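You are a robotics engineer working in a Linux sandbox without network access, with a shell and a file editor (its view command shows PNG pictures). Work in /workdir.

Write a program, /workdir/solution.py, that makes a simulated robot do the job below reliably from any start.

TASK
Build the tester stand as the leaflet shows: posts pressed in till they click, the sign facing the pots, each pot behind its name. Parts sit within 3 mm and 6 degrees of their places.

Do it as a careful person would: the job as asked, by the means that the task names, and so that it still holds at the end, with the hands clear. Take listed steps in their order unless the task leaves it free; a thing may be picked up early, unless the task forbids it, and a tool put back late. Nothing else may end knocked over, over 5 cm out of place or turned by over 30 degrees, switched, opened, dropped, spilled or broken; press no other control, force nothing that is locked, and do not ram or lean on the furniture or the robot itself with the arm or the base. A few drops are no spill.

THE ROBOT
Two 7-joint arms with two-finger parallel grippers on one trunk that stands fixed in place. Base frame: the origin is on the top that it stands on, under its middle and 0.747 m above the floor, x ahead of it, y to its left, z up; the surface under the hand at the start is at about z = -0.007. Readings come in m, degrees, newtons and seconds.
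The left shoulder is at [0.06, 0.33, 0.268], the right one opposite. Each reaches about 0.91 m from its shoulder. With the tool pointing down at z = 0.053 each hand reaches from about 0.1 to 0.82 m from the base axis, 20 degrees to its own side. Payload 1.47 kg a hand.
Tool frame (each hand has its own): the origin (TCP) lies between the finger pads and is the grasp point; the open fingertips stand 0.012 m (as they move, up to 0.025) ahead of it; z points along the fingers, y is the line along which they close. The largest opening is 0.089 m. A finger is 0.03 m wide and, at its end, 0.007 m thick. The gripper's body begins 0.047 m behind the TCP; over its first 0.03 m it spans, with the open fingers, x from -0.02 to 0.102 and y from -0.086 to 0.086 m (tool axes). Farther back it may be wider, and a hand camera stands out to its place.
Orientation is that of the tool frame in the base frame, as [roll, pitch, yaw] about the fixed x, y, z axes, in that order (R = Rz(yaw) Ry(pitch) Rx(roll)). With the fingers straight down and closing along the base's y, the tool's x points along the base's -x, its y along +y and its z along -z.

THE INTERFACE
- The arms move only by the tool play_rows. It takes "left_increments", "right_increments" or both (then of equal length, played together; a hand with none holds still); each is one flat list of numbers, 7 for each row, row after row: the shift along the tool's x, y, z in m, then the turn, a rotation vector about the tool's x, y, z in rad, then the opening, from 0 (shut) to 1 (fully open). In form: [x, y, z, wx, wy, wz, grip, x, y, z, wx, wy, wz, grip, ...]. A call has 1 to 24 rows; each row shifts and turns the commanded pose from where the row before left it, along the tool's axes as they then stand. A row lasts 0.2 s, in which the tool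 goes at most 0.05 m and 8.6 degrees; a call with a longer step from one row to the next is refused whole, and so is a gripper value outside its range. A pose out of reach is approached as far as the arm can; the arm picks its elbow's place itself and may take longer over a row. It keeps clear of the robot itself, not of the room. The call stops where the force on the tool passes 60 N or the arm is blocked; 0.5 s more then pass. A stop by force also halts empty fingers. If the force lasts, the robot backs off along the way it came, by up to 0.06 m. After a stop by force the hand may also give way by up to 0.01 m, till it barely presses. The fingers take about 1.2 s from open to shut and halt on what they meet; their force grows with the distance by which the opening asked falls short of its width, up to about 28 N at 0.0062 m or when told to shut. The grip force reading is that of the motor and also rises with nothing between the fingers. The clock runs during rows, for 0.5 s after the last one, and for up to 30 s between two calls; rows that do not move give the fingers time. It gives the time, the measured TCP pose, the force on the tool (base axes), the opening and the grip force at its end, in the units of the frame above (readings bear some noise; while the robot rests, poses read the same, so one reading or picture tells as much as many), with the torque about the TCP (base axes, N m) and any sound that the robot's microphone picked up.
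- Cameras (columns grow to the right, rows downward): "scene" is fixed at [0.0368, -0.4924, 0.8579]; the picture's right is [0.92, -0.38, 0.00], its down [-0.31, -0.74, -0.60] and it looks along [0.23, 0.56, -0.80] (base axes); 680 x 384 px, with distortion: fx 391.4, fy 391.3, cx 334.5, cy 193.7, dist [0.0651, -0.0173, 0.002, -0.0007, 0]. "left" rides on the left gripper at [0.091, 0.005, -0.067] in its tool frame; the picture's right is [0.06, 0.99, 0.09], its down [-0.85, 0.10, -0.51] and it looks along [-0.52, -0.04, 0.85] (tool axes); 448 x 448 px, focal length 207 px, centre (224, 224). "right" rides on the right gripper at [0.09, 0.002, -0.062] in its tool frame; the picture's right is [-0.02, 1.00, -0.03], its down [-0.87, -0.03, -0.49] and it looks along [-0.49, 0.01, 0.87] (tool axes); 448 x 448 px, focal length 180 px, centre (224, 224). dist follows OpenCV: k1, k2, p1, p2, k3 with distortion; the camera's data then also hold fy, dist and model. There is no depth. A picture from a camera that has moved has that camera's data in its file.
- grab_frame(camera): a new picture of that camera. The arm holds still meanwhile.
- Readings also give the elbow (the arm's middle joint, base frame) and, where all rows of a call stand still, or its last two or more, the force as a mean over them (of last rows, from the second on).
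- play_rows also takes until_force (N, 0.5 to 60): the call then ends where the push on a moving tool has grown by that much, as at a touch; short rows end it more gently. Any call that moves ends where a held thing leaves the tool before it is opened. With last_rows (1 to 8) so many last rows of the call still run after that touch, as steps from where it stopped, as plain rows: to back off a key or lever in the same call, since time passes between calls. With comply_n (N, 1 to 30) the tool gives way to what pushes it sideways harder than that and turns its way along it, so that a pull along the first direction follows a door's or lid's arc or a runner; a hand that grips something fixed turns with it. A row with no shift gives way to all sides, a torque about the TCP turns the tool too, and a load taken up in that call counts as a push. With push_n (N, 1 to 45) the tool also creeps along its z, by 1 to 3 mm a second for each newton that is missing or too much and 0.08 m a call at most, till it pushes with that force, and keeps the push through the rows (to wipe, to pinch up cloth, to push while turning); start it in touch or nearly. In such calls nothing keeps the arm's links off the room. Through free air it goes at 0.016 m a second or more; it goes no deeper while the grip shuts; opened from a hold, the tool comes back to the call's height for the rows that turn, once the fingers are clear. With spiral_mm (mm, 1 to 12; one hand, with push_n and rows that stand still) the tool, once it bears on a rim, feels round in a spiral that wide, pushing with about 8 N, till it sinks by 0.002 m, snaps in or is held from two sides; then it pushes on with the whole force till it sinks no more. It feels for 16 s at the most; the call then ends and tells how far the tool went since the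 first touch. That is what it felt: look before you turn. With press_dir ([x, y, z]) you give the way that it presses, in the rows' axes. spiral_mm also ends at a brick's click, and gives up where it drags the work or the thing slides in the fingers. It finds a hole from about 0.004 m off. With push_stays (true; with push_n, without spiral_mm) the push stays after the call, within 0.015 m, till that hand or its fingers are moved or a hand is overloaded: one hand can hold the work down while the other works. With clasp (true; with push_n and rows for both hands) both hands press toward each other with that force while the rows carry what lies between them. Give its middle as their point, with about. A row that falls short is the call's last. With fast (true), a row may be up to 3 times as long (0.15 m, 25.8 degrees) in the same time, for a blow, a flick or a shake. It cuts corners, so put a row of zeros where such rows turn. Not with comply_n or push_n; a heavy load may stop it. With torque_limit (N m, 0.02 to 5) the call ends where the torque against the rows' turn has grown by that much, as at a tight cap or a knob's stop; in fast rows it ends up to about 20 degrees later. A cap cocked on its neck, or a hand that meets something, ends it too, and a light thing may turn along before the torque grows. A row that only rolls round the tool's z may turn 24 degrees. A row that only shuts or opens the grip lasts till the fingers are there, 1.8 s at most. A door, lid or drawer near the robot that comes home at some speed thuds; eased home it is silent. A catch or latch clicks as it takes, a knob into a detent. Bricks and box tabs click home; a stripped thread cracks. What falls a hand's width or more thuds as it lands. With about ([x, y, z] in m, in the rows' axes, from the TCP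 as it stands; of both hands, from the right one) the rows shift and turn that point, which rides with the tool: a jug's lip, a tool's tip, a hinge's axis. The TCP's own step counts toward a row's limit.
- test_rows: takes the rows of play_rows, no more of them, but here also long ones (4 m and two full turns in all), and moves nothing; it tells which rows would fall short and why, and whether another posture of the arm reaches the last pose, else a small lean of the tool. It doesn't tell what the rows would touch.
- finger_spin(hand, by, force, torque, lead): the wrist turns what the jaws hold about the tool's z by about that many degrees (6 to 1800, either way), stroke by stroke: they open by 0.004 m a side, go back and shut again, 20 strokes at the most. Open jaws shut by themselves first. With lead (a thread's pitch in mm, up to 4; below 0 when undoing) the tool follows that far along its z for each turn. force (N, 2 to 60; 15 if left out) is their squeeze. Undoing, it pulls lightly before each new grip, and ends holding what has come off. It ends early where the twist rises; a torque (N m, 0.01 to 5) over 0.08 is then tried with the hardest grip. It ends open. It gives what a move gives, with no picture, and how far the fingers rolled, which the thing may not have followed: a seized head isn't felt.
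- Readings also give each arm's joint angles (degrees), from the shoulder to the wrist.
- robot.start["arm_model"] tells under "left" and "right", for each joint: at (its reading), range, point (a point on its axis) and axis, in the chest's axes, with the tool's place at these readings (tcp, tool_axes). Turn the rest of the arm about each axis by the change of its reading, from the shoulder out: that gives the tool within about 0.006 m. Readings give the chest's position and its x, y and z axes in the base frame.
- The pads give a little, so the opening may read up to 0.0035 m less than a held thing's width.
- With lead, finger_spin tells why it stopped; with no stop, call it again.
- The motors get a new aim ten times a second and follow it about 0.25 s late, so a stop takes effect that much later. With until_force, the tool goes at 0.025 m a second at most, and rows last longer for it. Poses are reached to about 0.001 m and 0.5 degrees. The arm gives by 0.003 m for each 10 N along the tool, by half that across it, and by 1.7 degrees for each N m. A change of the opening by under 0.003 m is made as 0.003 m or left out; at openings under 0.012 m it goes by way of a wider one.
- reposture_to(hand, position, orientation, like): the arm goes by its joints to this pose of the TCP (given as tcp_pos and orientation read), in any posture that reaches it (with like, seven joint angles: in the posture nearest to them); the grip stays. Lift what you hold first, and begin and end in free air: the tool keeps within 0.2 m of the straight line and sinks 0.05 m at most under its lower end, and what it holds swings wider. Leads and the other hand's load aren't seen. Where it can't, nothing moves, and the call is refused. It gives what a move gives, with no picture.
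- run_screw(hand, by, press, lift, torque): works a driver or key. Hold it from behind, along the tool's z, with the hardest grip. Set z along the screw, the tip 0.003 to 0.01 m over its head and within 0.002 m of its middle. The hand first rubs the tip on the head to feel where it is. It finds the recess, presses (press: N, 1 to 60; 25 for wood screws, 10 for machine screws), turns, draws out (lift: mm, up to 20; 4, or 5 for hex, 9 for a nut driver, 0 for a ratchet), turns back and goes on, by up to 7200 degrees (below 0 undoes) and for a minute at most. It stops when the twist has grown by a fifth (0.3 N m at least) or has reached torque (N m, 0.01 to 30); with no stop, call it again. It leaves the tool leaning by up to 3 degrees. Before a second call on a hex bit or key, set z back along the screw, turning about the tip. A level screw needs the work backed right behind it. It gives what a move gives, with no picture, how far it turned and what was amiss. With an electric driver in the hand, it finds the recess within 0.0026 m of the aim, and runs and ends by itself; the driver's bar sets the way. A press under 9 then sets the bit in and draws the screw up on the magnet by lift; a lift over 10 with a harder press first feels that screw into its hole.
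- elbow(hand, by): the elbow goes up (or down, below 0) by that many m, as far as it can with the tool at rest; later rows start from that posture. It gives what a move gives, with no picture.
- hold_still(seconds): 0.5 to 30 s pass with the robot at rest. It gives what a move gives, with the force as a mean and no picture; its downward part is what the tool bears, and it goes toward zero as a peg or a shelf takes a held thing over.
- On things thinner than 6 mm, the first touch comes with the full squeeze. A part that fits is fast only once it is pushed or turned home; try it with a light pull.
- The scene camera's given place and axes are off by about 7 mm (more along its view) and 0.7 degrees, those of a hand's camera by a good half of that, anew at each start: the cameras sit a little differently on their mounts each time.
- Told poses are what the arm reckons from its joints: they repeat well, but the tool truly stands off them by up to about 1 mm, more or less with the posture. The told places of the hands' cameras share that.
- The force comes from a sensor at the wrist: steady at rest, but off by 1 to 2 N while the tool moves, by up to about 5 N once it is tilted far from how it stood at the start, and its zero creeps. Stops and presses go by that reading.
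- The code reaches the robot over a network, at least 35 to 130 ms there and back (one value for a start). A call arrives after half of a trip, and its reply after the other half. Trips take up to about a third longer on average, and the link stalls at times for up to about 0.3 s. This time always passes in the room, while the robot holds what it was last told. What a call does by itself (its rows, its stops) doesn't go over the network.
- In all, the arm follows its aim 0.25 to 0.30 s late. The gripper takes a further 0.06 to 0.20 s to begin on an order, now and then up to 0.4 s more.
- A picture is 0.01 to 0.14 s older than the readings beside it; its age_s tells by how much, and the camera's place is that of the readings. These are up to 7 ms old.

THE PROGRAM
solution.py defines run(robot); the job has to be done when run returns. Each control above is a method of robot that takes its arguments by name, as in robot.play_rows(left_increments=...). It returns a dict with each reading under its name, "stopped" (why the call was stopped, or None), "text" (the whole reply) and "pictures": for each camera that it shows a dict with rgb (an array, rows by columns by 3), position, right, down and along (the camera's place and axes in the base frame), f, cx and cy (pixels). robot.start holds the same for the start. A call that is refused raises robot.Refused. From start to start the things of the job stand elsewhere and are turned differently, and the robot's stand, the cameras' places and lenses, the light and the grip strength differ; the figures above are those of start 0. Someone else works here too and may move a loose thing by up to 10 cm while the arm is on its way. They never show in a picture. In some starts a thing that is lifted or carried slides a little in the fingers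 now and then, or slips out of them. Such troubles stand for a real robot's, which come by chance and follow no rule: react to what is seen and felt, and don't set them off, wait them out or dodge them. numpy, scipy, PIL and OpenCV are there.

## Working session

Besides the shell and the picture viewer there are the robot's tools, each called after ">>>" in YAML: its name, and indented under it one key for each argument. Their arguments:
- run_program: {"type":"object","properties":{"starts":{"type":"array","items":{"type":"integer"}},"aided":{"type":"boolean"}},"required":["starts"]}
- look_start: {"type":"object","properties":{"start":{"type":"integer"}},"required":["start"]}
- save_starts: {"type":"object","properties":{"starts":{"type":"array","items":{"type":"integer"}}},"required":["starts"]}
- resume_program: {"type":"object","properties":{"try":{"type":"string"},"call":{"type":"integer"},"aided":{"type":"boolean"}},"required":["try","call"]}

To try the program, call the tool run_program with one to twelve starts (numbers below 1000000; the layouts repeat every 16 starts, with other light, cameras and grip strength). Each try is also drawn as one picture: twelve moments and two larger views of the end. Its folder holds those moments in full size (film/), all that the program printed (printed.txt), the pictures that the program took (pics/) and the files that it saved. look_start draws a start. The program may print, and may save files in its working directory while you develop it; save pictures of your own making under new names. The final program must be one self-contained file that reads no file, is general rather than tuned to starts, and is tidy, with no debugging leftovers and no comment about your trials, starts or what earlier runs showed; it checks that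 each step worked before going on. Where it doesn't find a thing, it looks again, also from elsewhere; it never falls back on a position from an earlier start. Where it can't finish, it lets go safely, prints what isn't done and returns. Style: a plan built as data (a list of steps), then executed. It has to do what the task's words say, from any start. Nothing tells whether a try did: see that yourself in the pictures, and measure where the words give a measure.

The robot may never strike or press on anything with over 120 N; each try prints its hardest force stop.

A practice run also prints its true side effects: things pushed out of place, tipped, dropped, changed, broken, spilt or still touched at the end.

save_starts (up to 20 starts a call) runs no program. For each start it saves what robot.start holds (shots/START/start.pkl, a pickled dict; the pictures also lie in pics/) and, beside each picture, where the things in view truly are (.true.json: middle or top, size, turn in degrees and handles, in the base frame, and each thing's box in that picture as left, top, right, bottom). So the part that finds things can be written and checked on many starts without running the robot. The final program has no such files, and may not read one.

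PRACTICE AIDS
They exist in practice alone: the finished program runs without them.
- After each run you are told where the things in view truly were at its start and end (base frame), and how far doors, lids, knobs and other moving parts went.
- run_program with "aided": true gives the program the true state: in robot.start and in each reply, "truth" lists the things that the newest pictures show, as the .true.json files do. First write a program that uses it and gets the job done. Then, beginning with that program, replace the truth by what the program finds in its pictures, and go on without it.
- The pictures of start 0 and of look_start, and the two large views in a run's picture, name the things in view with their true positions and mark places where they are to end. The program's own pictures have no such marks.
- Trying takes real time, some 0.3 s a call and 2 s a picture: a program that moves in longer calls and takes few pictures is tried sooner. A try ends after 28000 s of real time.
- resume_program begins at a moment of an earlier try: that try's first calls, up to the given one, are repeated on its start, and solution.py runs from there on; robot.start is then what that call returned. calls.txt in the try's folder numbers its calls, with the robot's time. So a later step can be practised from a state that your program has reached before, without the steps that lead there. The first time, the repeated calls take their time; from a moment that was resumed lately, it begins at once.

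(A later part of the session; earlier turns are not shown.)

>>> run_program:
  starts: [0]
  aided: true

```text
start 0: the program ran to its end; ended at 30 s after 32 calls; force stops 0; side effects: none; picture: runs/002_start0/film.png
truly, at the start (base frame, m): top shelf middle [0.23, 0.391, 0.014], turned -102.0 degrees; sign middle [0.315, 0.327, 0.036], turned 95.0 degrees; spatula cup middle [0.274, -0.172, 0.019], turned 69.0 degrees; lemongrass tester middle [0.366, -0.281, 0.016], turned 27.0 degrees; turmeric tester middle [0.285, -0.299, 0.016], turned -152.0 degrees; vanilla tester middle [0.255, -0.235, 0.016], turned 177.0 degrees; post middle [0.36, -0.171, 0.036], turned -82.0 degrees; post middle [0.344, -0.223, 0.031], turned 10.0 degrees; tester stand leaflet middle [0.531, 0.034, 0.127], turned -81.0 degrees; tester pot tray middle [0.313, -0.239, 0.003], turned -82.0 degrees; card pack middle [0.655, -0.231, 0.008], turned -90.0 degrees; ribbon reel middle [0.665, -0.345, 0.008], turned -74.0 degrees; tester stand base middle [0.248, 0.017, 0.001], turned -83.0 degrees; twine spool middle [0.659, -0.453, 0.039], turned -118.0 degrees; tester board tray middle [0.259, 0.322, 0.002], turned -85.0 degrees; face cloth middle [0.619, -0.192, 0.653], its own corners [[0.516, -0.222, 0.637], [0.622, -0.26, 0.637], [0.738, -0.171, 0.686], [0.573, -0.091, 0.638]], 35% lying open
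truly, at the end (base frame, m): top shelf middle [0.23, 0.391, 0.014], turned -102.0 degrees; sign middle [0.315, 0.327, 0.036], turned 95.0 degrees; spatula cup middle [0.274, -0.172, 0.019], turned 69.0 degrees; lemongrass tester middle [0.366, -0.281, 0.016], turned 27.0 degrees; turmeric tester middle [0.285, -0.299, 0.016], turned -152.0 degrees; vanilla tester middle [0.255, -0.235, 0.016], turned 177.0 degrees; post middle [0.36, -0.171, 0.036], turned -82.0 degrees; post middle [0.344, -0.223, 0.031], turned 10.0 degrees; tester pot tray middle [0.313, -0.239, 0.003], turned -82.0 degrees; tester board tray middle [0.259, 0.322, 0.002], turned -85.0 degrees; mailer bundle middle [0.534, 0.461, 0.017], turned -88.0 degrees; tester stand base middle [0.248, 0.017, 0.001], turned -83.0 degrees; tester stand leaflet middle [0.531, 0.034, 0.127], turned -81.0 degrees; card pack middle [0.655, -0.231, 0.008], turned -90.0 degrees; ribbon reel middle [0.665, -0.345, 0.008], turned -74.0 degrees; twine spool middle [0.659, -0.453, 0.039], turned -118.0 degrees
eys([])
left t 4.8 at [0.4491 0.1724 0.2692] err mm [ 0.8 -0.4 -0.8] ang [ 0.01  0.41 -0.24] F [ 0.4  0.  -0.3] open 0.0887 [8.2, -32.8, 20.0, 152.2, -25.7, 28.7, -123.6]
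left t 6.1 at [0.4637 0.0739 0.2701] err mm [-0.2 -0.1  0.1] ang [-0.06 -0.11  0.24] F [ 0.3  0.3 -0.7] open 0.0887 [2.9, -19.2, 36.2, 137.8, -33.1, 34.8, -106.8]
left t 7.7 at [ 0.4794 -0.0243  0.2698] err mm [-0.2  0.5 -0.2] ang [-0.06 -0.11 -0.26] F [ 0.4  0.3 -0.5] open 0.0887 [1.5, 1.4, 49.5, 118.7, -49.1, 49.1, -90.7]
left t 9.2 at [ 0.4946 -0.1242  0.2696] err mm [-0.6 -0.7 -0.4] ang [ 0.08  0.01 -0.14] F [ 1.   0.7 -0.5] open 0.0887 [16.4, 25.6, 50.7, 95.1, -63.9, 68.5, -83.2]
left t 10.7 at [ 0.4266 -0.134   0.1603] err mm [0.5 0.5 0.3] ang [ 0.03 -0.2   0.1 ] F [0.7 0.5 0. ] open 0.0887 [23.1, 29.1, 47.4, 106.8, -71.2, 64.9, -65.3]
left t 12.9 at [ 0.4104 -0.0368  0.1606] err mm [-0.  -1.1  0.6] ang [0.08 0.01 0.06] F [ 0.3 -0.1 -0.5] open 0.0887 [9.0, 8.8, 50.4, 128.8, -64.6, 49.2, -66.5]
left t 15.1 at [0.3943 0.0632 0.1589] err mm [-0.5  0.2 -1.1] ang [ 0.02 -0.1   0.  ] F [ 0.7  0.5 -0.5] open 0.0887 [2.8, -15.6, 45.3, 149.7, -52.1, 28.6, -77.9]
left t 16.6 at [0.38   0.1628 0.1602] err mm [0.9 1.  0.2] ang [ 0.03  0.31 -0.14] F [ 0.1  0.  -0.4] open 0.0887 [10.7, -32.6, 25.6, 167.2, -46.1, 18.9, -94.0]
taken
dict_keys(['stopped', 'text', 'taken', 'truth', 'pictures'])
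left t 19.4 at [0.2997 0.0201 0.2004] err mm [-0.3  0.1  0.4] ang [-0.2  0.1  0. ] F [ 0.3 -0.3 -0.1] open 0.0887 [43.8, -13.2, 8.0, 135.5, 2.4, 57.5, -129.7]
left t 21.8 at [0.3011 0.0202 0.0808] err mm [1.1 0.2 0.8] ang [-0.1 -0.1 -0. ] F [ 0.  -0.2  0.1] open 0.0887 [43.2, 0.2, 8.9, 144.2, -0.1, 35.4, -127.8]
left t 23.1 at [0.2992 0.0192 0.1993] err mm [-0.8 -0.8 -0.7] ang [ 0.1 -0.2  0. ] F [ 0.  -0.4  0.2] open 0.0887 [43.1, -13.1, 9.0, 135.5, 2.1, 57.4, -129.2]
left t 25.6 at [0.2984 0.3508 0.2007] err mm [-1.6  0.8  0.7] ang [-0.1 -0.1 -0. ] F [ 0.  -0.5  0.2] open 0.0887 [23.3, -52.9, -24.4, 159.2, -20.2, 72.1, -165.6]
left t 26.9 at [0.2998 0.35   0.1199] err mm [-0.2  0.  -0.1] ang [0.2 0.3 0.1] F [ 0.1 -0.3  0. ] open 0.0887 [22.3, -44.3, -30.4, 168.5, -25.9, 54.8, -164.7]
right t 28.5 at [ 0.3495 -0.2394  0.1998] err mm [-0.5  0.6 -0.2] ang [-0.3  0.1  0. ] F [-0.3 -0.2 -0.7] open 0.0887 [68.2, -44.8, -44.0, 148.7, -31.5, 70.2, -134.4]
right t 29.8 at [ 0.35   -0.2201  0.1112] err mm [ 0.  -0.1  1.2] ang [0.1 0.2 0.1] F [-0.8 -0.6 -0.9] open 0.0887 [72.7, -32.4, -54.5, 156.3, -34.7, 49.6, -132.9]
```

```bash
cd /workdir; ls runs runs/002_start0 runs/002_start0/*/; head -c 2500 runs/002_start0/printed.txt; cat runs/002_start0/calls.txt | cut -c1-200 | head -20
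cat > mont.py <<'E'
import sys,cv2,numpy as np
# mont.py out cols scale rot files...
out,cols,sc,rot=sys.argv[1],int(sys.argv[2]),float(sys.argv[3]),int(sys.argv[4])
ims=[]
for f in sys.argv[5:]:
    crop=None
    if ':' in f: f,c=f.split(':'); crop=[int(v) for v in c.split(',')]
    im=cv2.imread(f)
    if crop: im=im[crop[1]:crop[3],crop[0]:crop[2]]
    if rot: im=im[::-1,::-1]
    im=cv2.resize(im,None,fx=sc,fy=sc,interpolation=cv2.INTER_CUBIC if sc>=1 else cv2.INTER_AREA)
    lab='/'.join(x for x in f.split('/') if x not in('runs','pics','v'))[:-4]
    cv2.putText(im,lab,(3,12),0,0.4,(0,255,255),1); ims.append(im)
h=max(i.shape[0] for i in ims); w=max(i.shape[1] for i in ims)
rows=(len(ims)+cols-1)//cols
M=np.zeros((rows*h,cols*w,3),np.uint8)
for k,i in enumerate(ims): M[k//cols*h:k//cols*h+i.shape[0],k%cols*w:k%cols*w+i.shape[1]]=i
cv2.imwrite(out,M)
E
```

```text
runs:
002_start0

runs/002_start0:
calls.txt
film
film.png
pics
printed.txt
solution.py

runs/002_start0/film/:
00_0s.png
01_6s.png
02_6s.png
03_13s.png
04_13s.png
05_19s.png
06_19s.png
07_26s.png
08_26s.png
09_30s.png
10_30s.png
11_30s.png

runs/002_start0/pics/:
000_left.json
000_left.png
000_right.json
000_right.png
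000_scene.json
000_scene.png
004_left.json
004_left.png
007_left.json
007_left.png
009_left.json
009_left.png
011_left.json
011_left.png
013_left.json
013_left.png
016_left.json
016_left.png
018_left.json
018_left.png
020_left.json
020_left.png
023_left.json
023_left.png
025_left.json
025_left.png
029_left.json
029_left.png
031_left.json
031_left.png
033_right.json
033_right.png
035_right.json
035_right.png
036_scene.json
036_scene.png
right t 1.4 at [ 0.3495 -0.3502  0.2596] err mm [-0.5 -0.2 -0.4] ang [ 0.  -0.2 -0. ] F [-0.5 -0.9 -0.4] open 0.0887 [56.7, -56.4, -42.8, 141.9, -34.6, 86.5, -148.1]
left t 3.0 at [0.2998 0.0995 0.2701] err mm [-0.2 -0.5  0.1] ang [ 0.  -0.2  0.1] F [-0.1 -0.2  0.2] open 0.0887 [30.6, -29.1, 11.1, 136.7, 5.5, 71.8, -141.3]
t: 3.0
left_tcp_pos: [0.2998, 0.0995, 0.2701]
left_orientation: [180.0, 0.2, -179.9]
left_contact_force: [-0.1, -0.2, 0.2]
left_torque: [0.02, -0.01, 0.01]
left_opening: 0.0887
left_grasp_force: 0.1
left_joint angles: [30.6, -29.1, 11.1, 136.7, 5.5, 71.8, -141.3]
left_elbow: [-0.0292, 0.3711, 0.549]
right_tcp_pos: [0.35, -0.3498, 0.2597]
right_orientation: [-179.9, 0.0, -179.9]
right_contact_force: [-0.2, -0.7, -0.2]
right_torque: [0.1, -0.02, 0.0]
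right_opening: 0.0887
right_grasp_force: 0.0
right_joint angles: [57.0, -56.1, -42.9, 141.6, -34.5, 86.6, -148.1]
right_elbow: [-0.0311, -0.5347, 0.4631]
left joints allow a turn about the tool's z of: [40.0, -360.0]
chest position: [0.0001, 0.0001, 0.268]
chest axes: [[1.0, 0.0001, 0.0], [-0.0001, 1.0, 0.0], [0.0, 0.0, 1.0]]
dict_keys(['stopped', 'text', 't', 'left_tcp_pos', 'left_orientation', 'left_contact_force', 'left_torque', 'left_opening', 'left_grasp_force', 'left_joint angles', 'left_elbow', 'right_tcp_pos', 'right_orientation', 'right_contact_force', 'right_torque', 'right_opening', 'right_grasp_force', 'right_joint angles', 'right_elbow', "left joints allow a turn about the tool's z of", 'chest position', 'chest axes', 'truth', 'pictures']) dict_keys([])
left t 4.8 at [0.4491 0.1724 0.2692] err mm [ 0.8 -0.4 -0.8] ang [ 0.01  0.41 -0.24] F [ 0.4  0.  -0.3] open 0.0887 [8.2, -32.8, 20.0, 152.2, -25.7, 28.7, -123.6]
left t 6.1 at [0.4637 0.0739 0.2701] err mm [-0.2 -0.1  0.1] ang [-0.06 -0.11  0.24] F [ 0.3  0.3 -0.7] open 0.0887 [2.9, -19.2, 36.2, 137.8, -33.1, 34.8, -106.8]
left t 7.7 at [ 0.4794 -0.0243  0.2698] err mm [-0.2  0.5 -0.2] ang [-0.06 -0.11 -0.26] F [ 0.4  0.3 -0.5] open 0.0887 [1.5, 1.4, 49.5, 118.7, -49.1, 49.1, -90.7]
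left t 9.2 at [ 0.4946 -0.1242  0.2696] err mm [-0.6 -0.7 -0.4] ang [ 0.08  0.01 -0.14] F [ 1.   0.7 -0.5] open 0.0887 [16.4, 25.6, 50.7, 95.1, -63.9, 68.5, -83.2]
left t 10.7 at [ 0.4266 -0.134   0.1603] err mm [0.5 0.5 0.3] ang [ 0.03 -0.2   0.1 ] F [0.7 0.5 0. ] open 0.0887 [23.1, 29.1, 47.4, 106.8, -71.2, 64.9, -65.3]
left t 12.9 at [ 0.4104 -0.0368  0.1606] err mm [-0.  -1.1  0.6] ang [0.08 0.01 0.06] F [ 0.3 -0.1 -0.5] open 0.0887 [9.0, 8.8, 50.41 1.4 s play_rows
2 3.0 s play_rows
3 4.8 s play_rows
4 4.9 s grab_frame
5 6.1 s play_rows
6 6.2 s grab_frame
7 7.7 s play_rows
8 7.8 s grab_frame
9 9.2 s play_rows
10 9.3 s grab_frame
11 10.7 s play_rows
12 10.8 s grab_frame
13 12.9 s play_rows
14 13.0 s grab_frame
15 15.1 s play_rows
16 15.2 s grab_frame
17 16.6 s play_rows
18 16.7 s grab_frame
19 19.4 s play_rows
20 19.5 s grab_frame
```

```bash
cd /workdir && P=runs/002_start0/pics; python3 mont.py v/a.png 4 1.1 1 $P/004_left.png $P/007_left.png $P/009_left.png $P/011_left.png $P/020_left.png $P/018_left.png $P/016_left.png $P/013_left.png; python3 mont.py v/b.png 3 1.4 1 $P/023_left.png $P/025_left.png $P/029_left.png $P/031_left.png $P/033_right.png $P/035_right.png
```

```text
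(no output)
```

View /workdir/v/a.png

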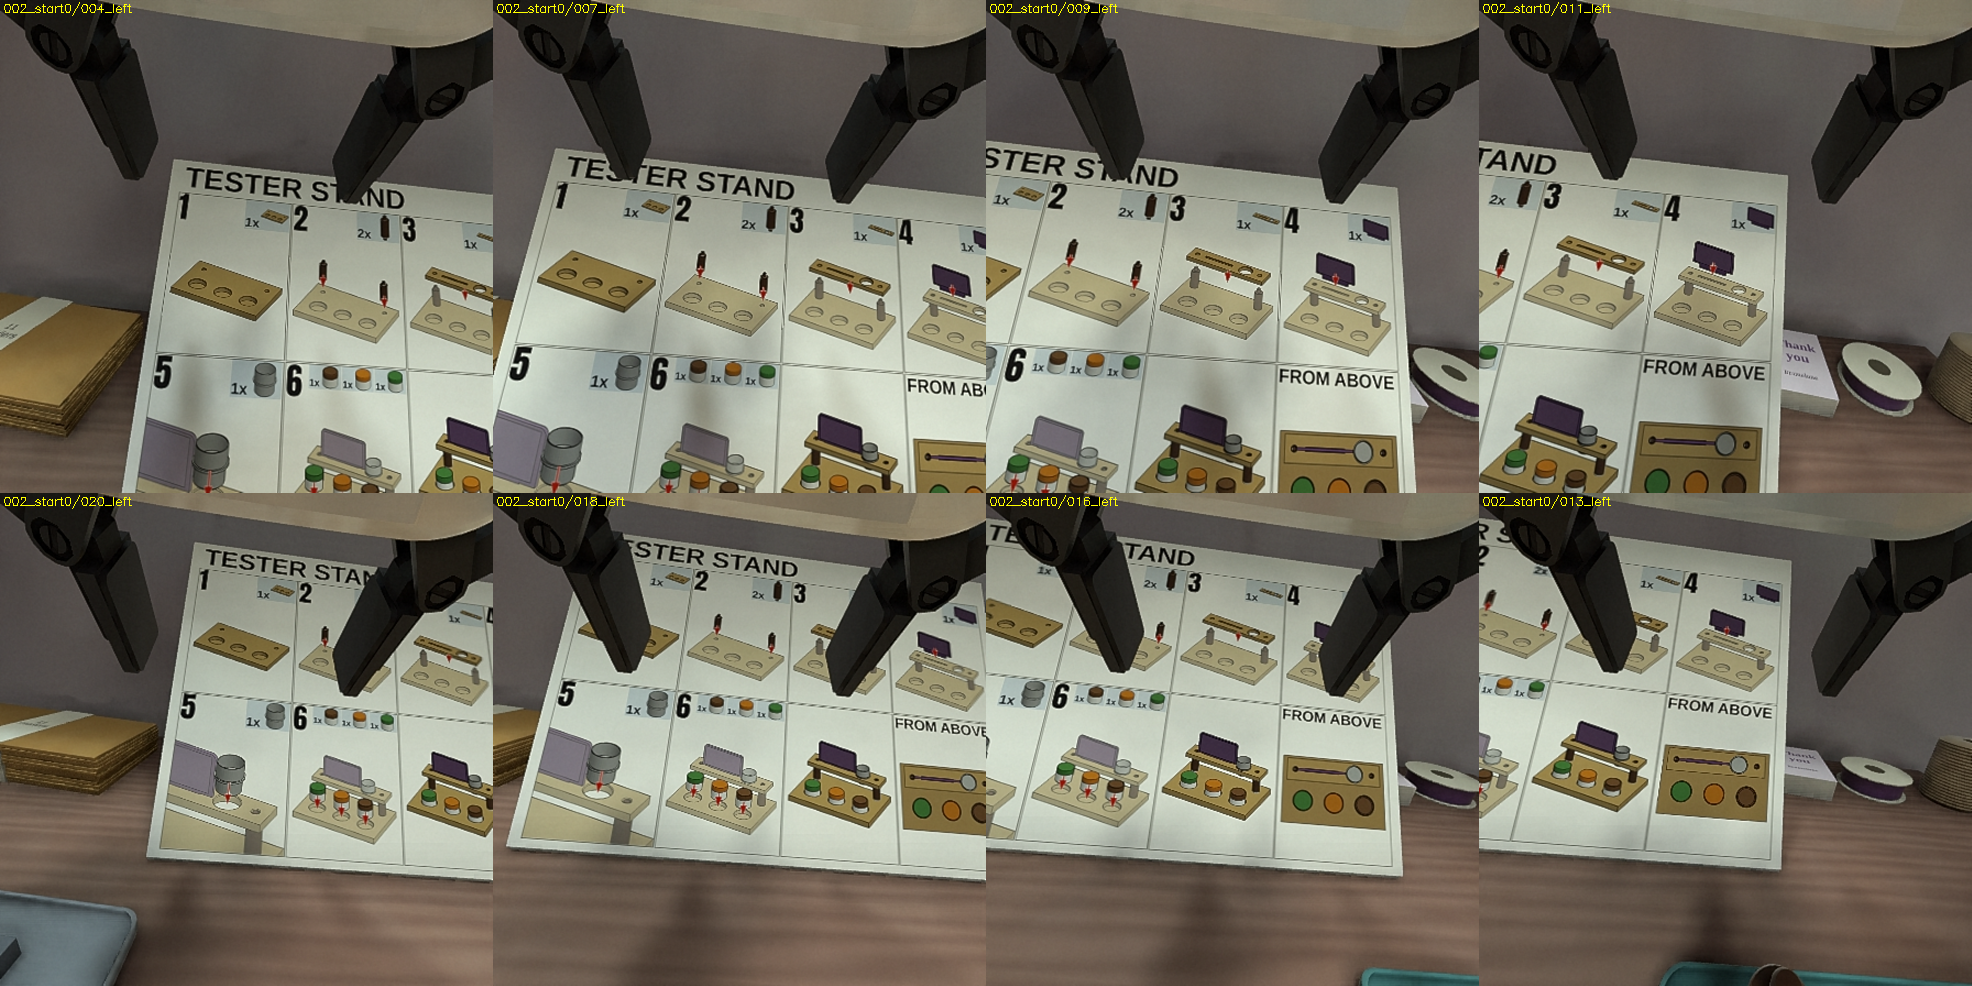

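View /workdir/v/b.png

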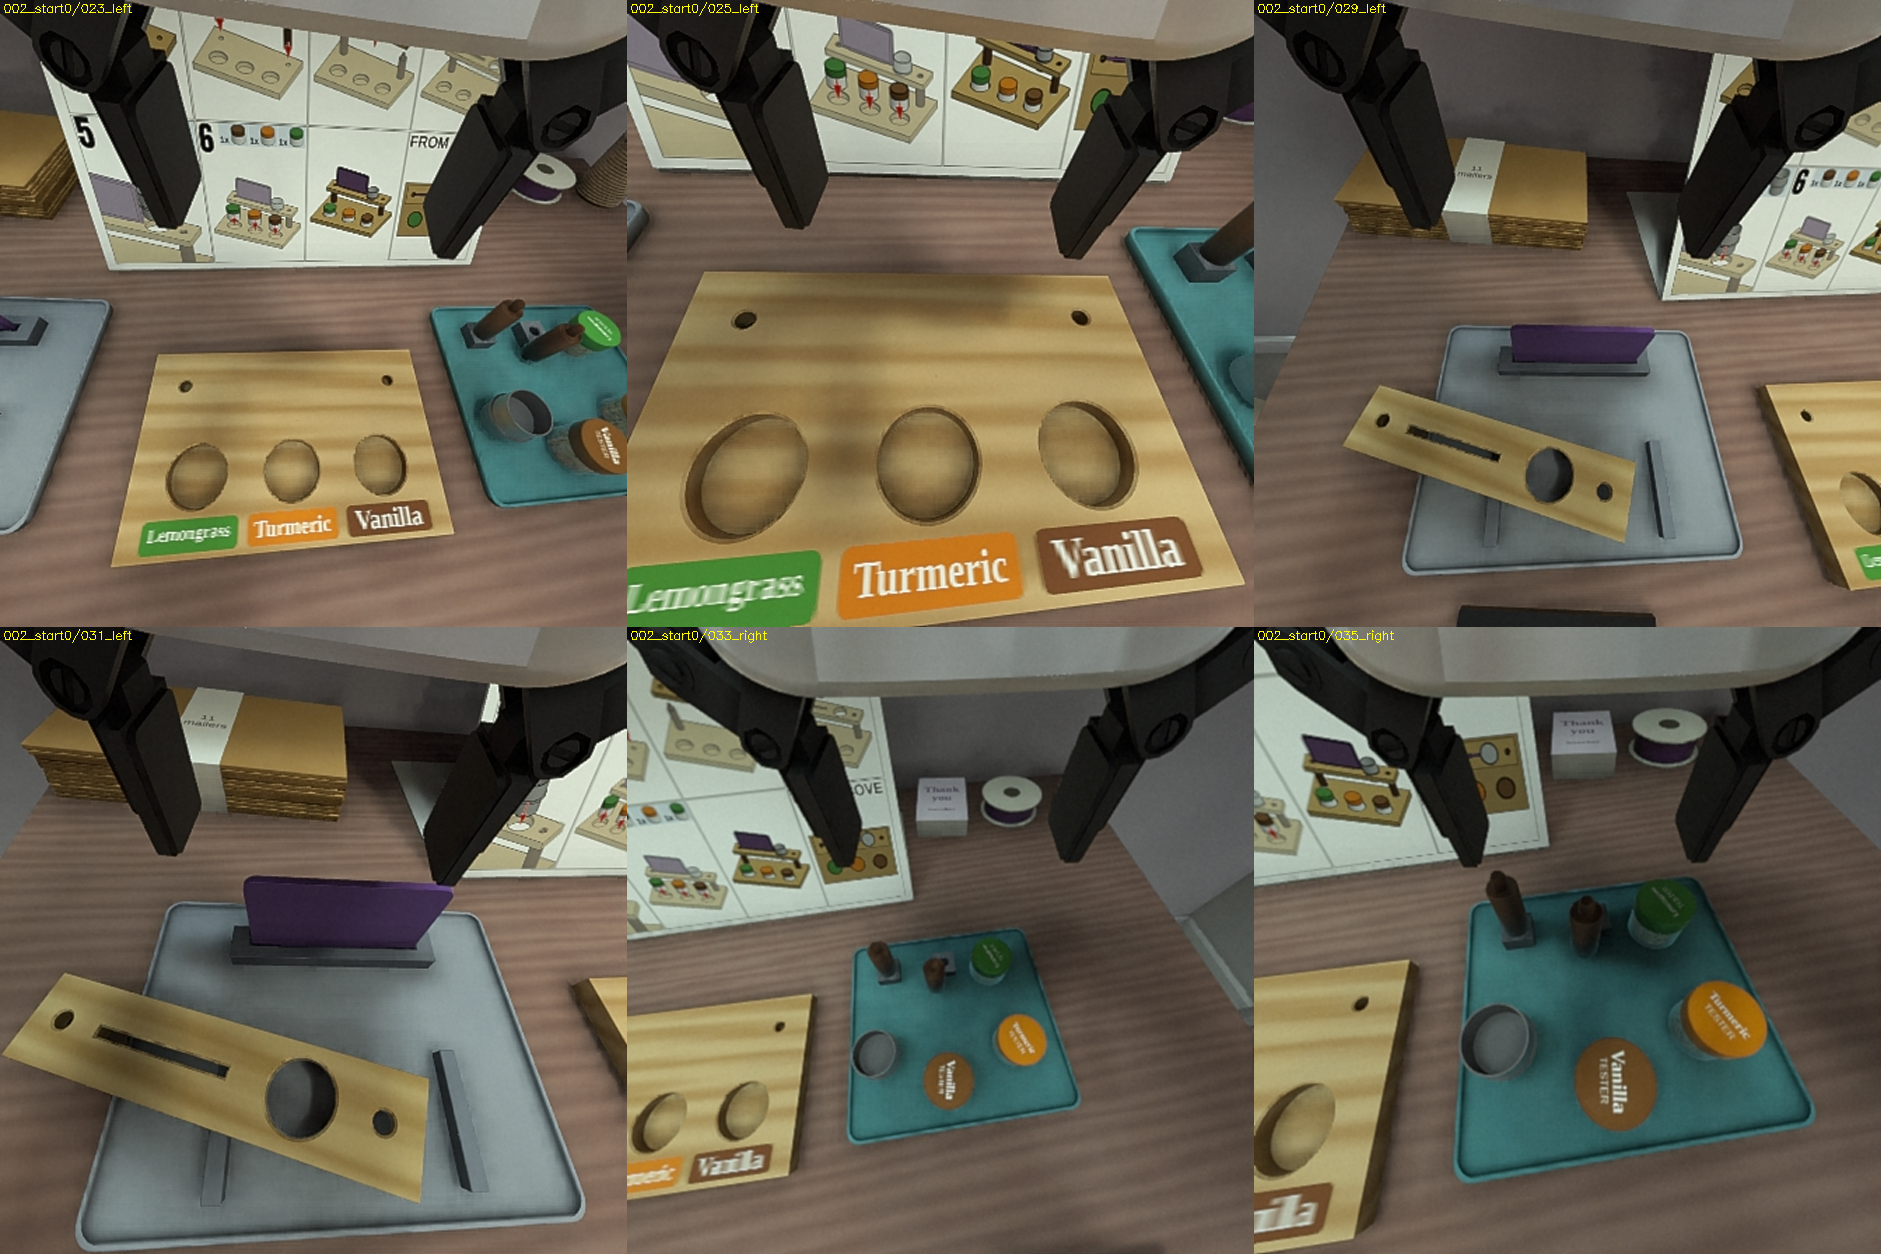

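```bash
cd /workdir && P=runs/002_start0/pics; python3 mont.py v/a.png 3 4.5 1 $P/009_left.png:280,140,420,290 $P/009_left.png:170,130,310,280 $P/009_left.png:60,120,200,270 $P/007_left.png:300,0,440,140 $P/035_right.png:170,200,310,290 $P/011_left.png:180,0,320,100; python3 mont.py v/b.png 3 4 0 shots/13/pics/000_scene.png:140,100,290,220 shots/7/pics/000_scene.png:390,250,540,384 shots/12/pics/000_scene.png:370,130,520,260 shots/3/pics/000_scene.png:350,200,520,350  shots/10/pics/000_scene.png:140,80,300,220 shots/1/pics/000_scene.png:170,100,330,240
```

```text
(no output)
```

View /workdir/v/a.png

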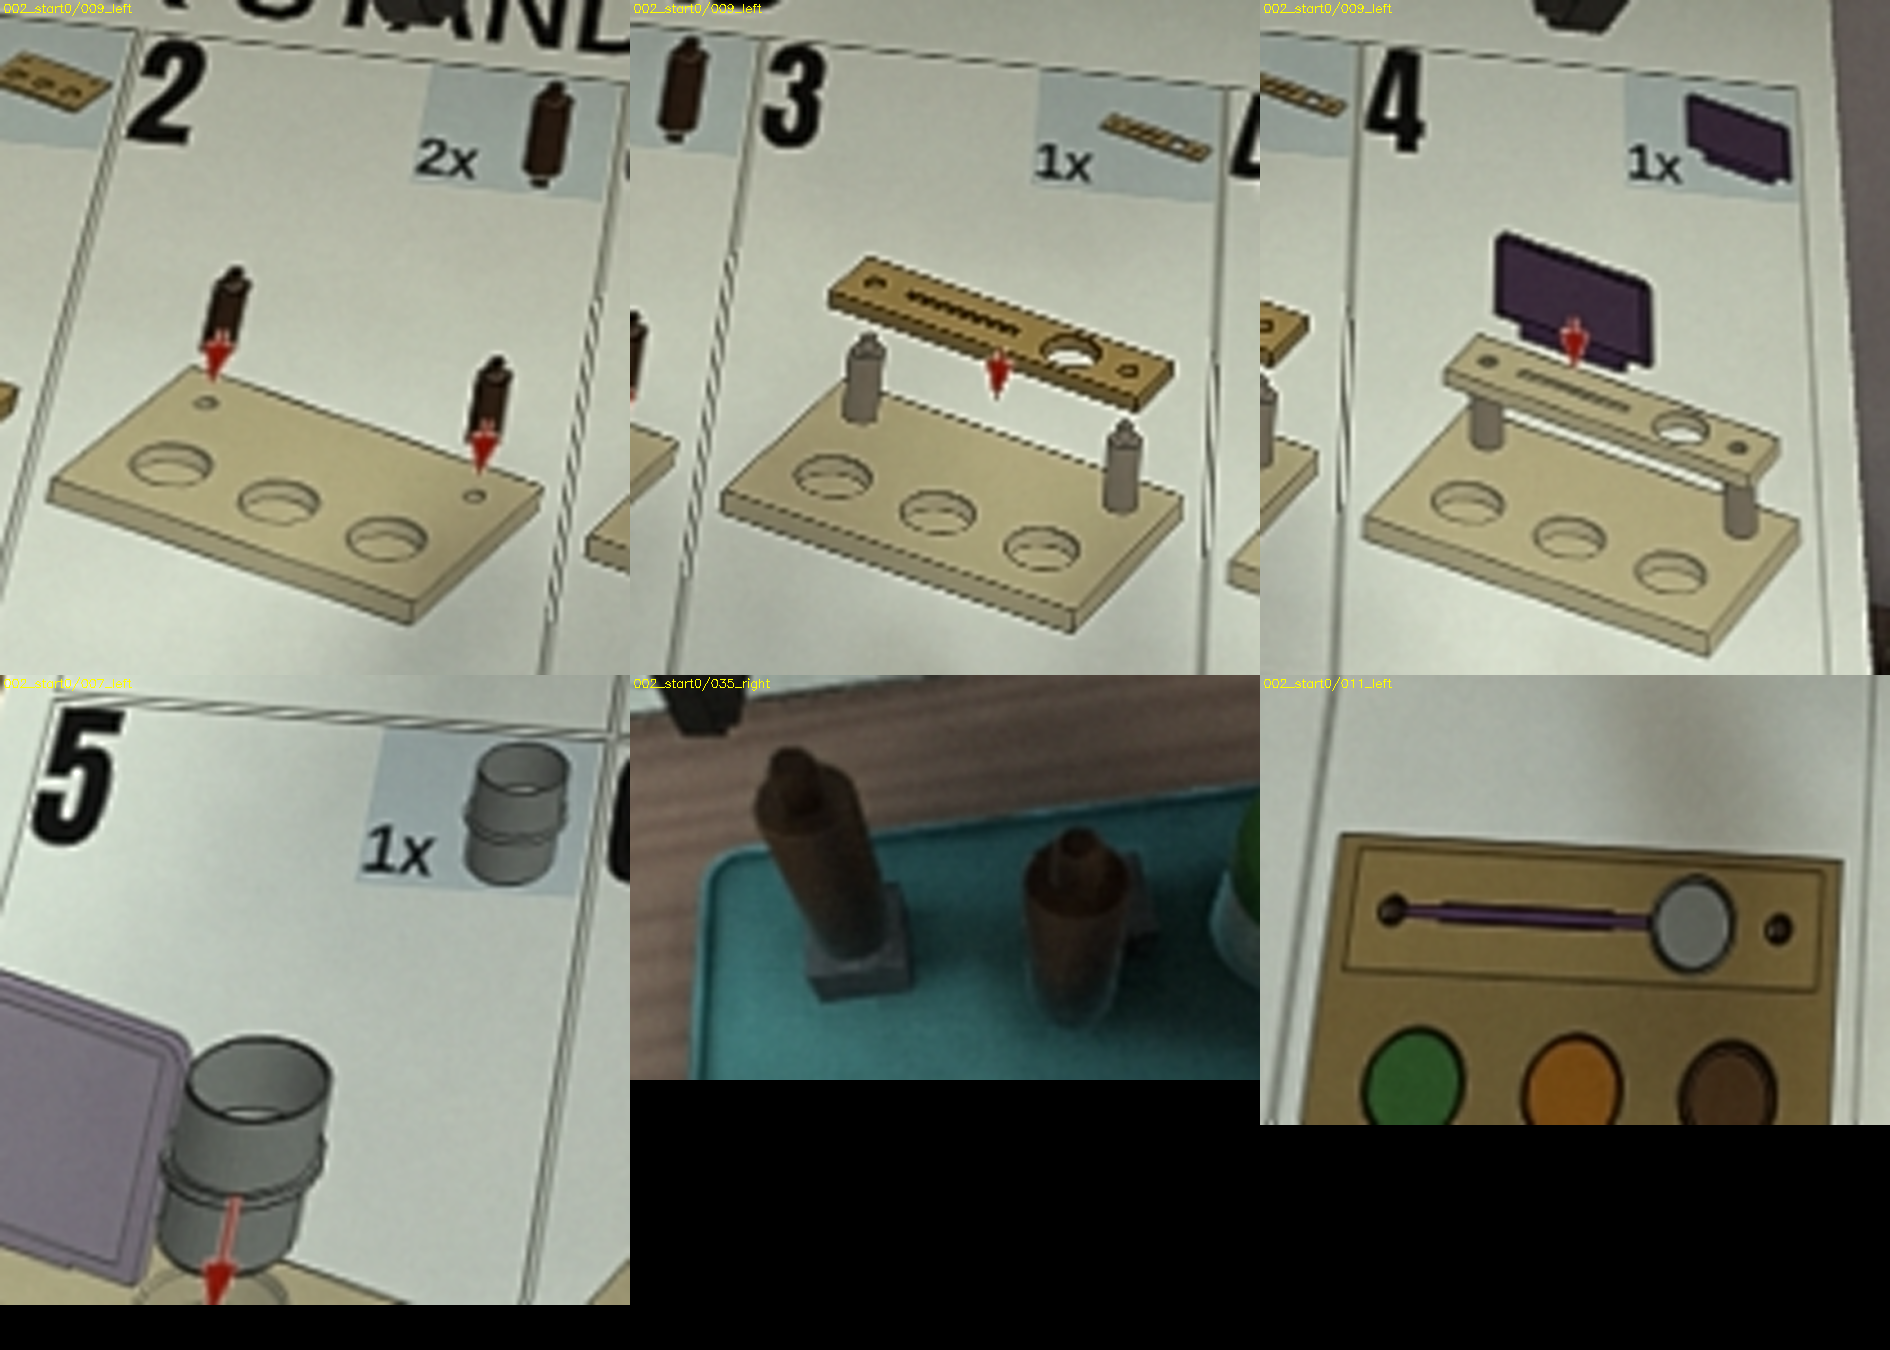

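View /workdir/v/b.png

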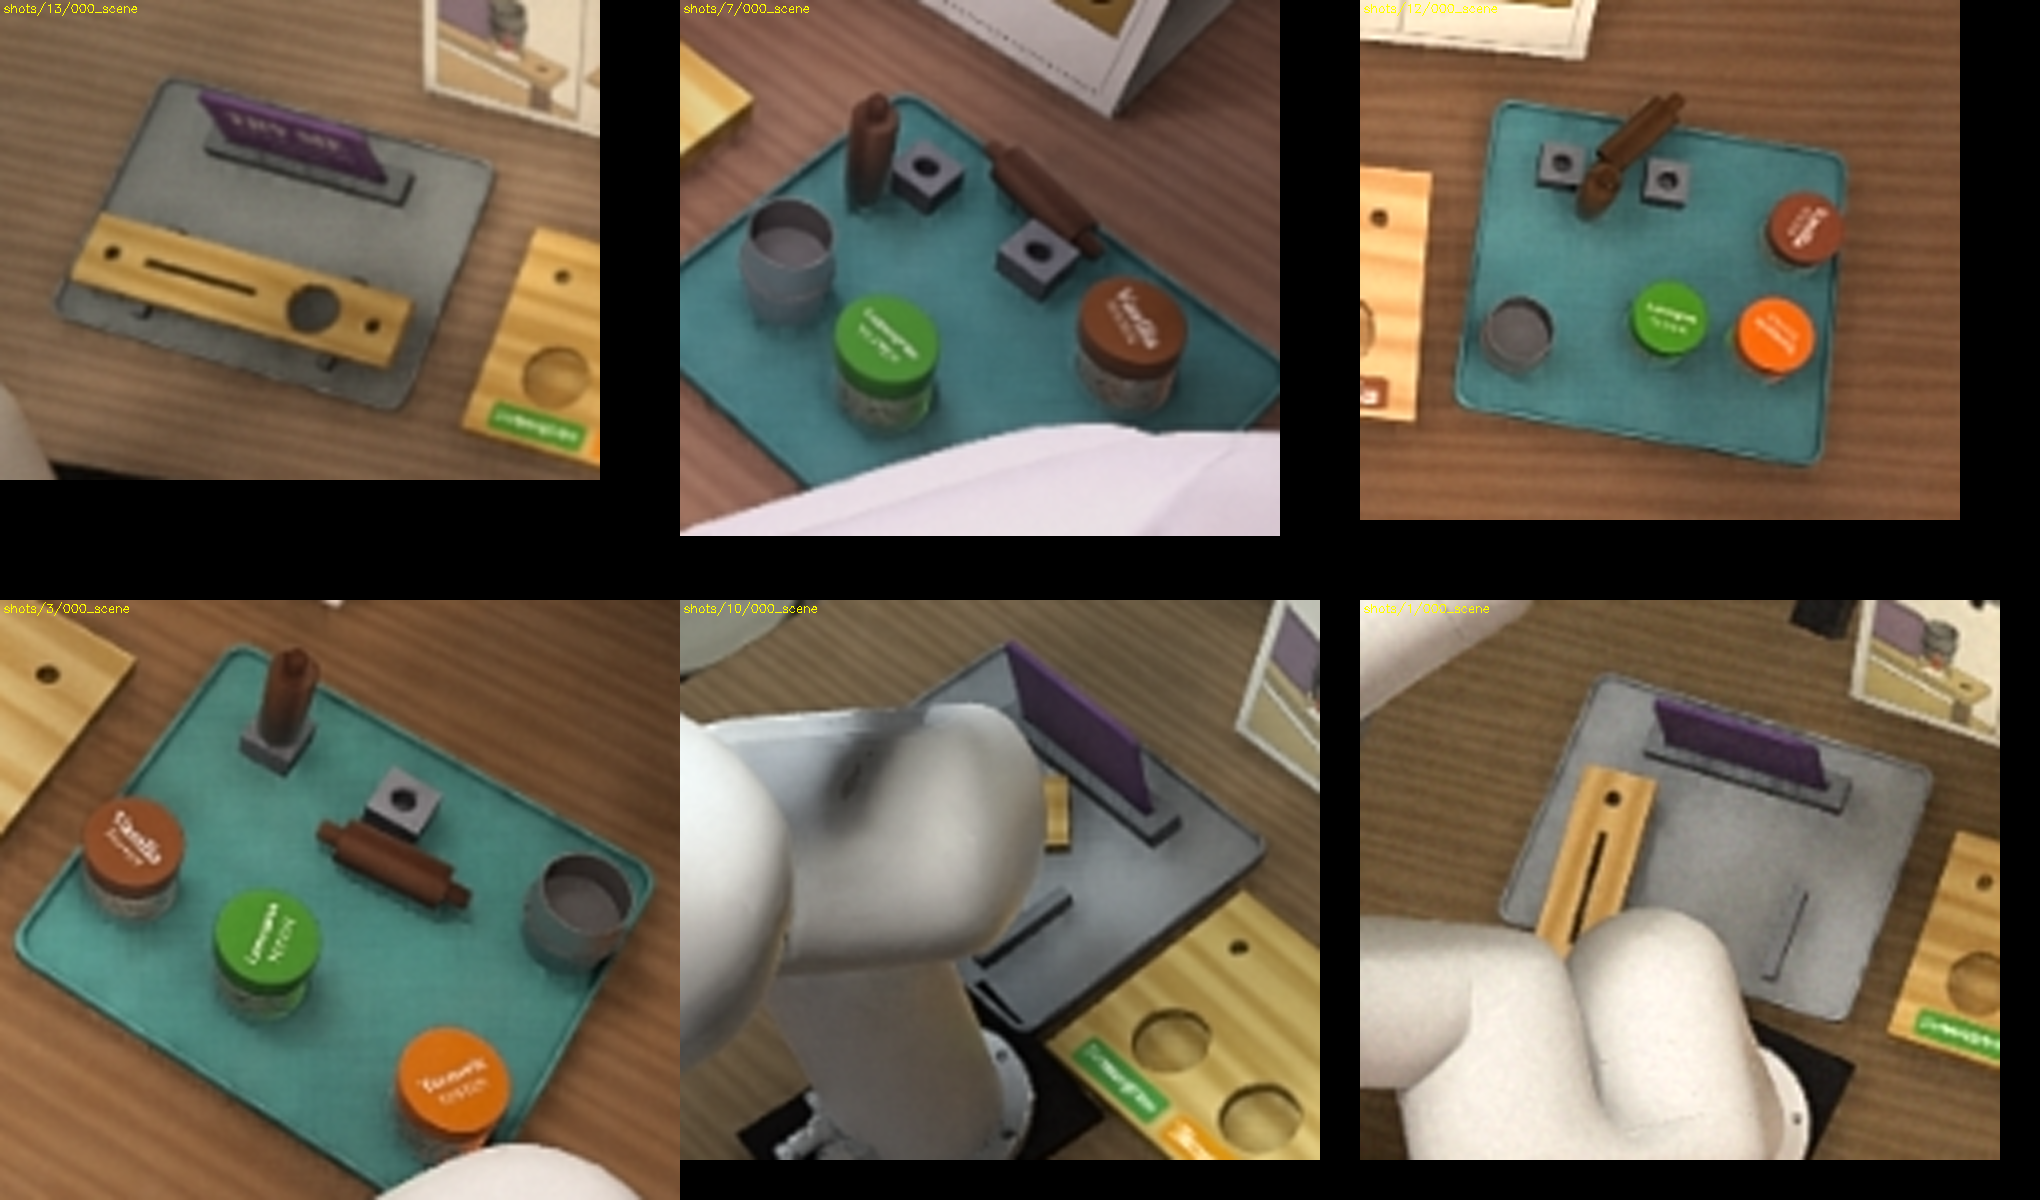

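>>> look_start:
  start: 13

```text
t: 0.0
left_tcp_pos: [0.502, -0.0042, 0.3138]
left_orientation: [180.0, 0.0, -180.0]
left_contact_force: [0.0, 0.0, 0.0]
left_torque: [0.0, 0.0, 0.0]
left_opening: 0.0887
left_grasp_force: 0.1
left_joint angles: [21.5, 16.0, 18.9, 83.6, -5.2, 81.3, -139.6]
left_elbow: [0.173, 0.2671, 0.5361]
right_tcp_pos: [0.4673, -0.3761, 0.2891]
right_orientation: [-180.0, -0.1, -180.0]
right_contact_force: [0.0, 0.0, 0.0]
right_torque: [0.0, 0.0, 0.0]
right_opening: 0.0887
right_grasp_force: 0.0
right_joint angles: [78.7, -44.1, -63.0, 117.9, -38.4, 86.8, -153.3]
right_elbow: [0.069, -0.5221, 0.4951]
chest position: [0.0001, -0.0, 0.2681]
chest axes: [[1.0, 0.0001, 0.0], [-0.0001, 1.0, 0.0], [0.0, 0.0, 1.0]]
pictures: runs/003_start13/pics/000_scene.png, runs/003_start13/pics/000_right.png, runs/003_start13/pics/000_left.png
```

>>> save_starts:
  starts: [16,17,18,19,20,21,22,23,24,25,26,27,28,29,30,31,32,33,34,35]

```text
shots/16: start.pkl, pics/000_scene.true.json, pics/000_right.true.json, pics/000_left.true.json
shots/17: start.pkl, pics/000_scene.true.json, pics/000_right.true.json, pics/000_left.true.json
shots/18: start.pkl, pics/000_scene.true.json, pics/000_right.true.json, pics/000_left.true.json
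shots/19: start.pkl, pics/000_scene.true.json, pics/000_right.true.json, pics/000_left.true.json
shots/20: start.pkl, pics/000_scene.true.json, pics/000_right.true.json, pics/000_left.true.json
shots/21: start.pkl, pics/000_scene.true.json, pics/000_right.true.json, pics/000_left.true.json
shots/22: start.pkl, pics/000_scene.true.json, pics/000_right.true.json, pics/000_left.true.json
shots/23: start.pkl, pics/000_scene.true.json, pics/000_right.true.json, pics/000_left.true.json
shots/24: start.pkl, pics/000_scene.true.json, pics/000_right.true.json, pics/000_left.true.json
shots/25: start.pkl, pics/000_scene.true.json, pics/000_right.true.json, pics/000_left.true.json
shots/26: start.pkl, pics/000_scene.true.json, pics/000_right.true.json, pics/000_left.true.json
shots/27: start.pkl, pics/000_scene.true.json, pics/000_right.true.json, pics/000_left.true.json
shots/28: start.pkl, pics/000_scene.true.json, pics/000_right.true.json, pics/000_left.true.json
shots/29: start.pkl, pics/000_scene.true.json, pics/000_right.true.json, pics/000_left.true.json
shots/30: start.pkl, pics/000_scene.true.json, pics/000_right.true.json, pics/000_left.true.json
shots/31: start.pkl, pics/000_scene.true.json, pics/000_right.true.json, pics/000_left.true.json
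shots/32: start.pkl, pics/000_scene.true.json, pics/000_right.true.json, pics/000_left.true.json
shots/33: start.pkl, pics/000_scene.true.json, pics/000_right.true.json, pics/000_left.true.json
shots/34: start.pkl, pics/000_scene.true.json, pics/000_right.true.json, pics/000_left.true.json
shots/35: start.pkl, pics/000_scene.true.json, pics/000_right.true.json, pics/000_left.true.json
```

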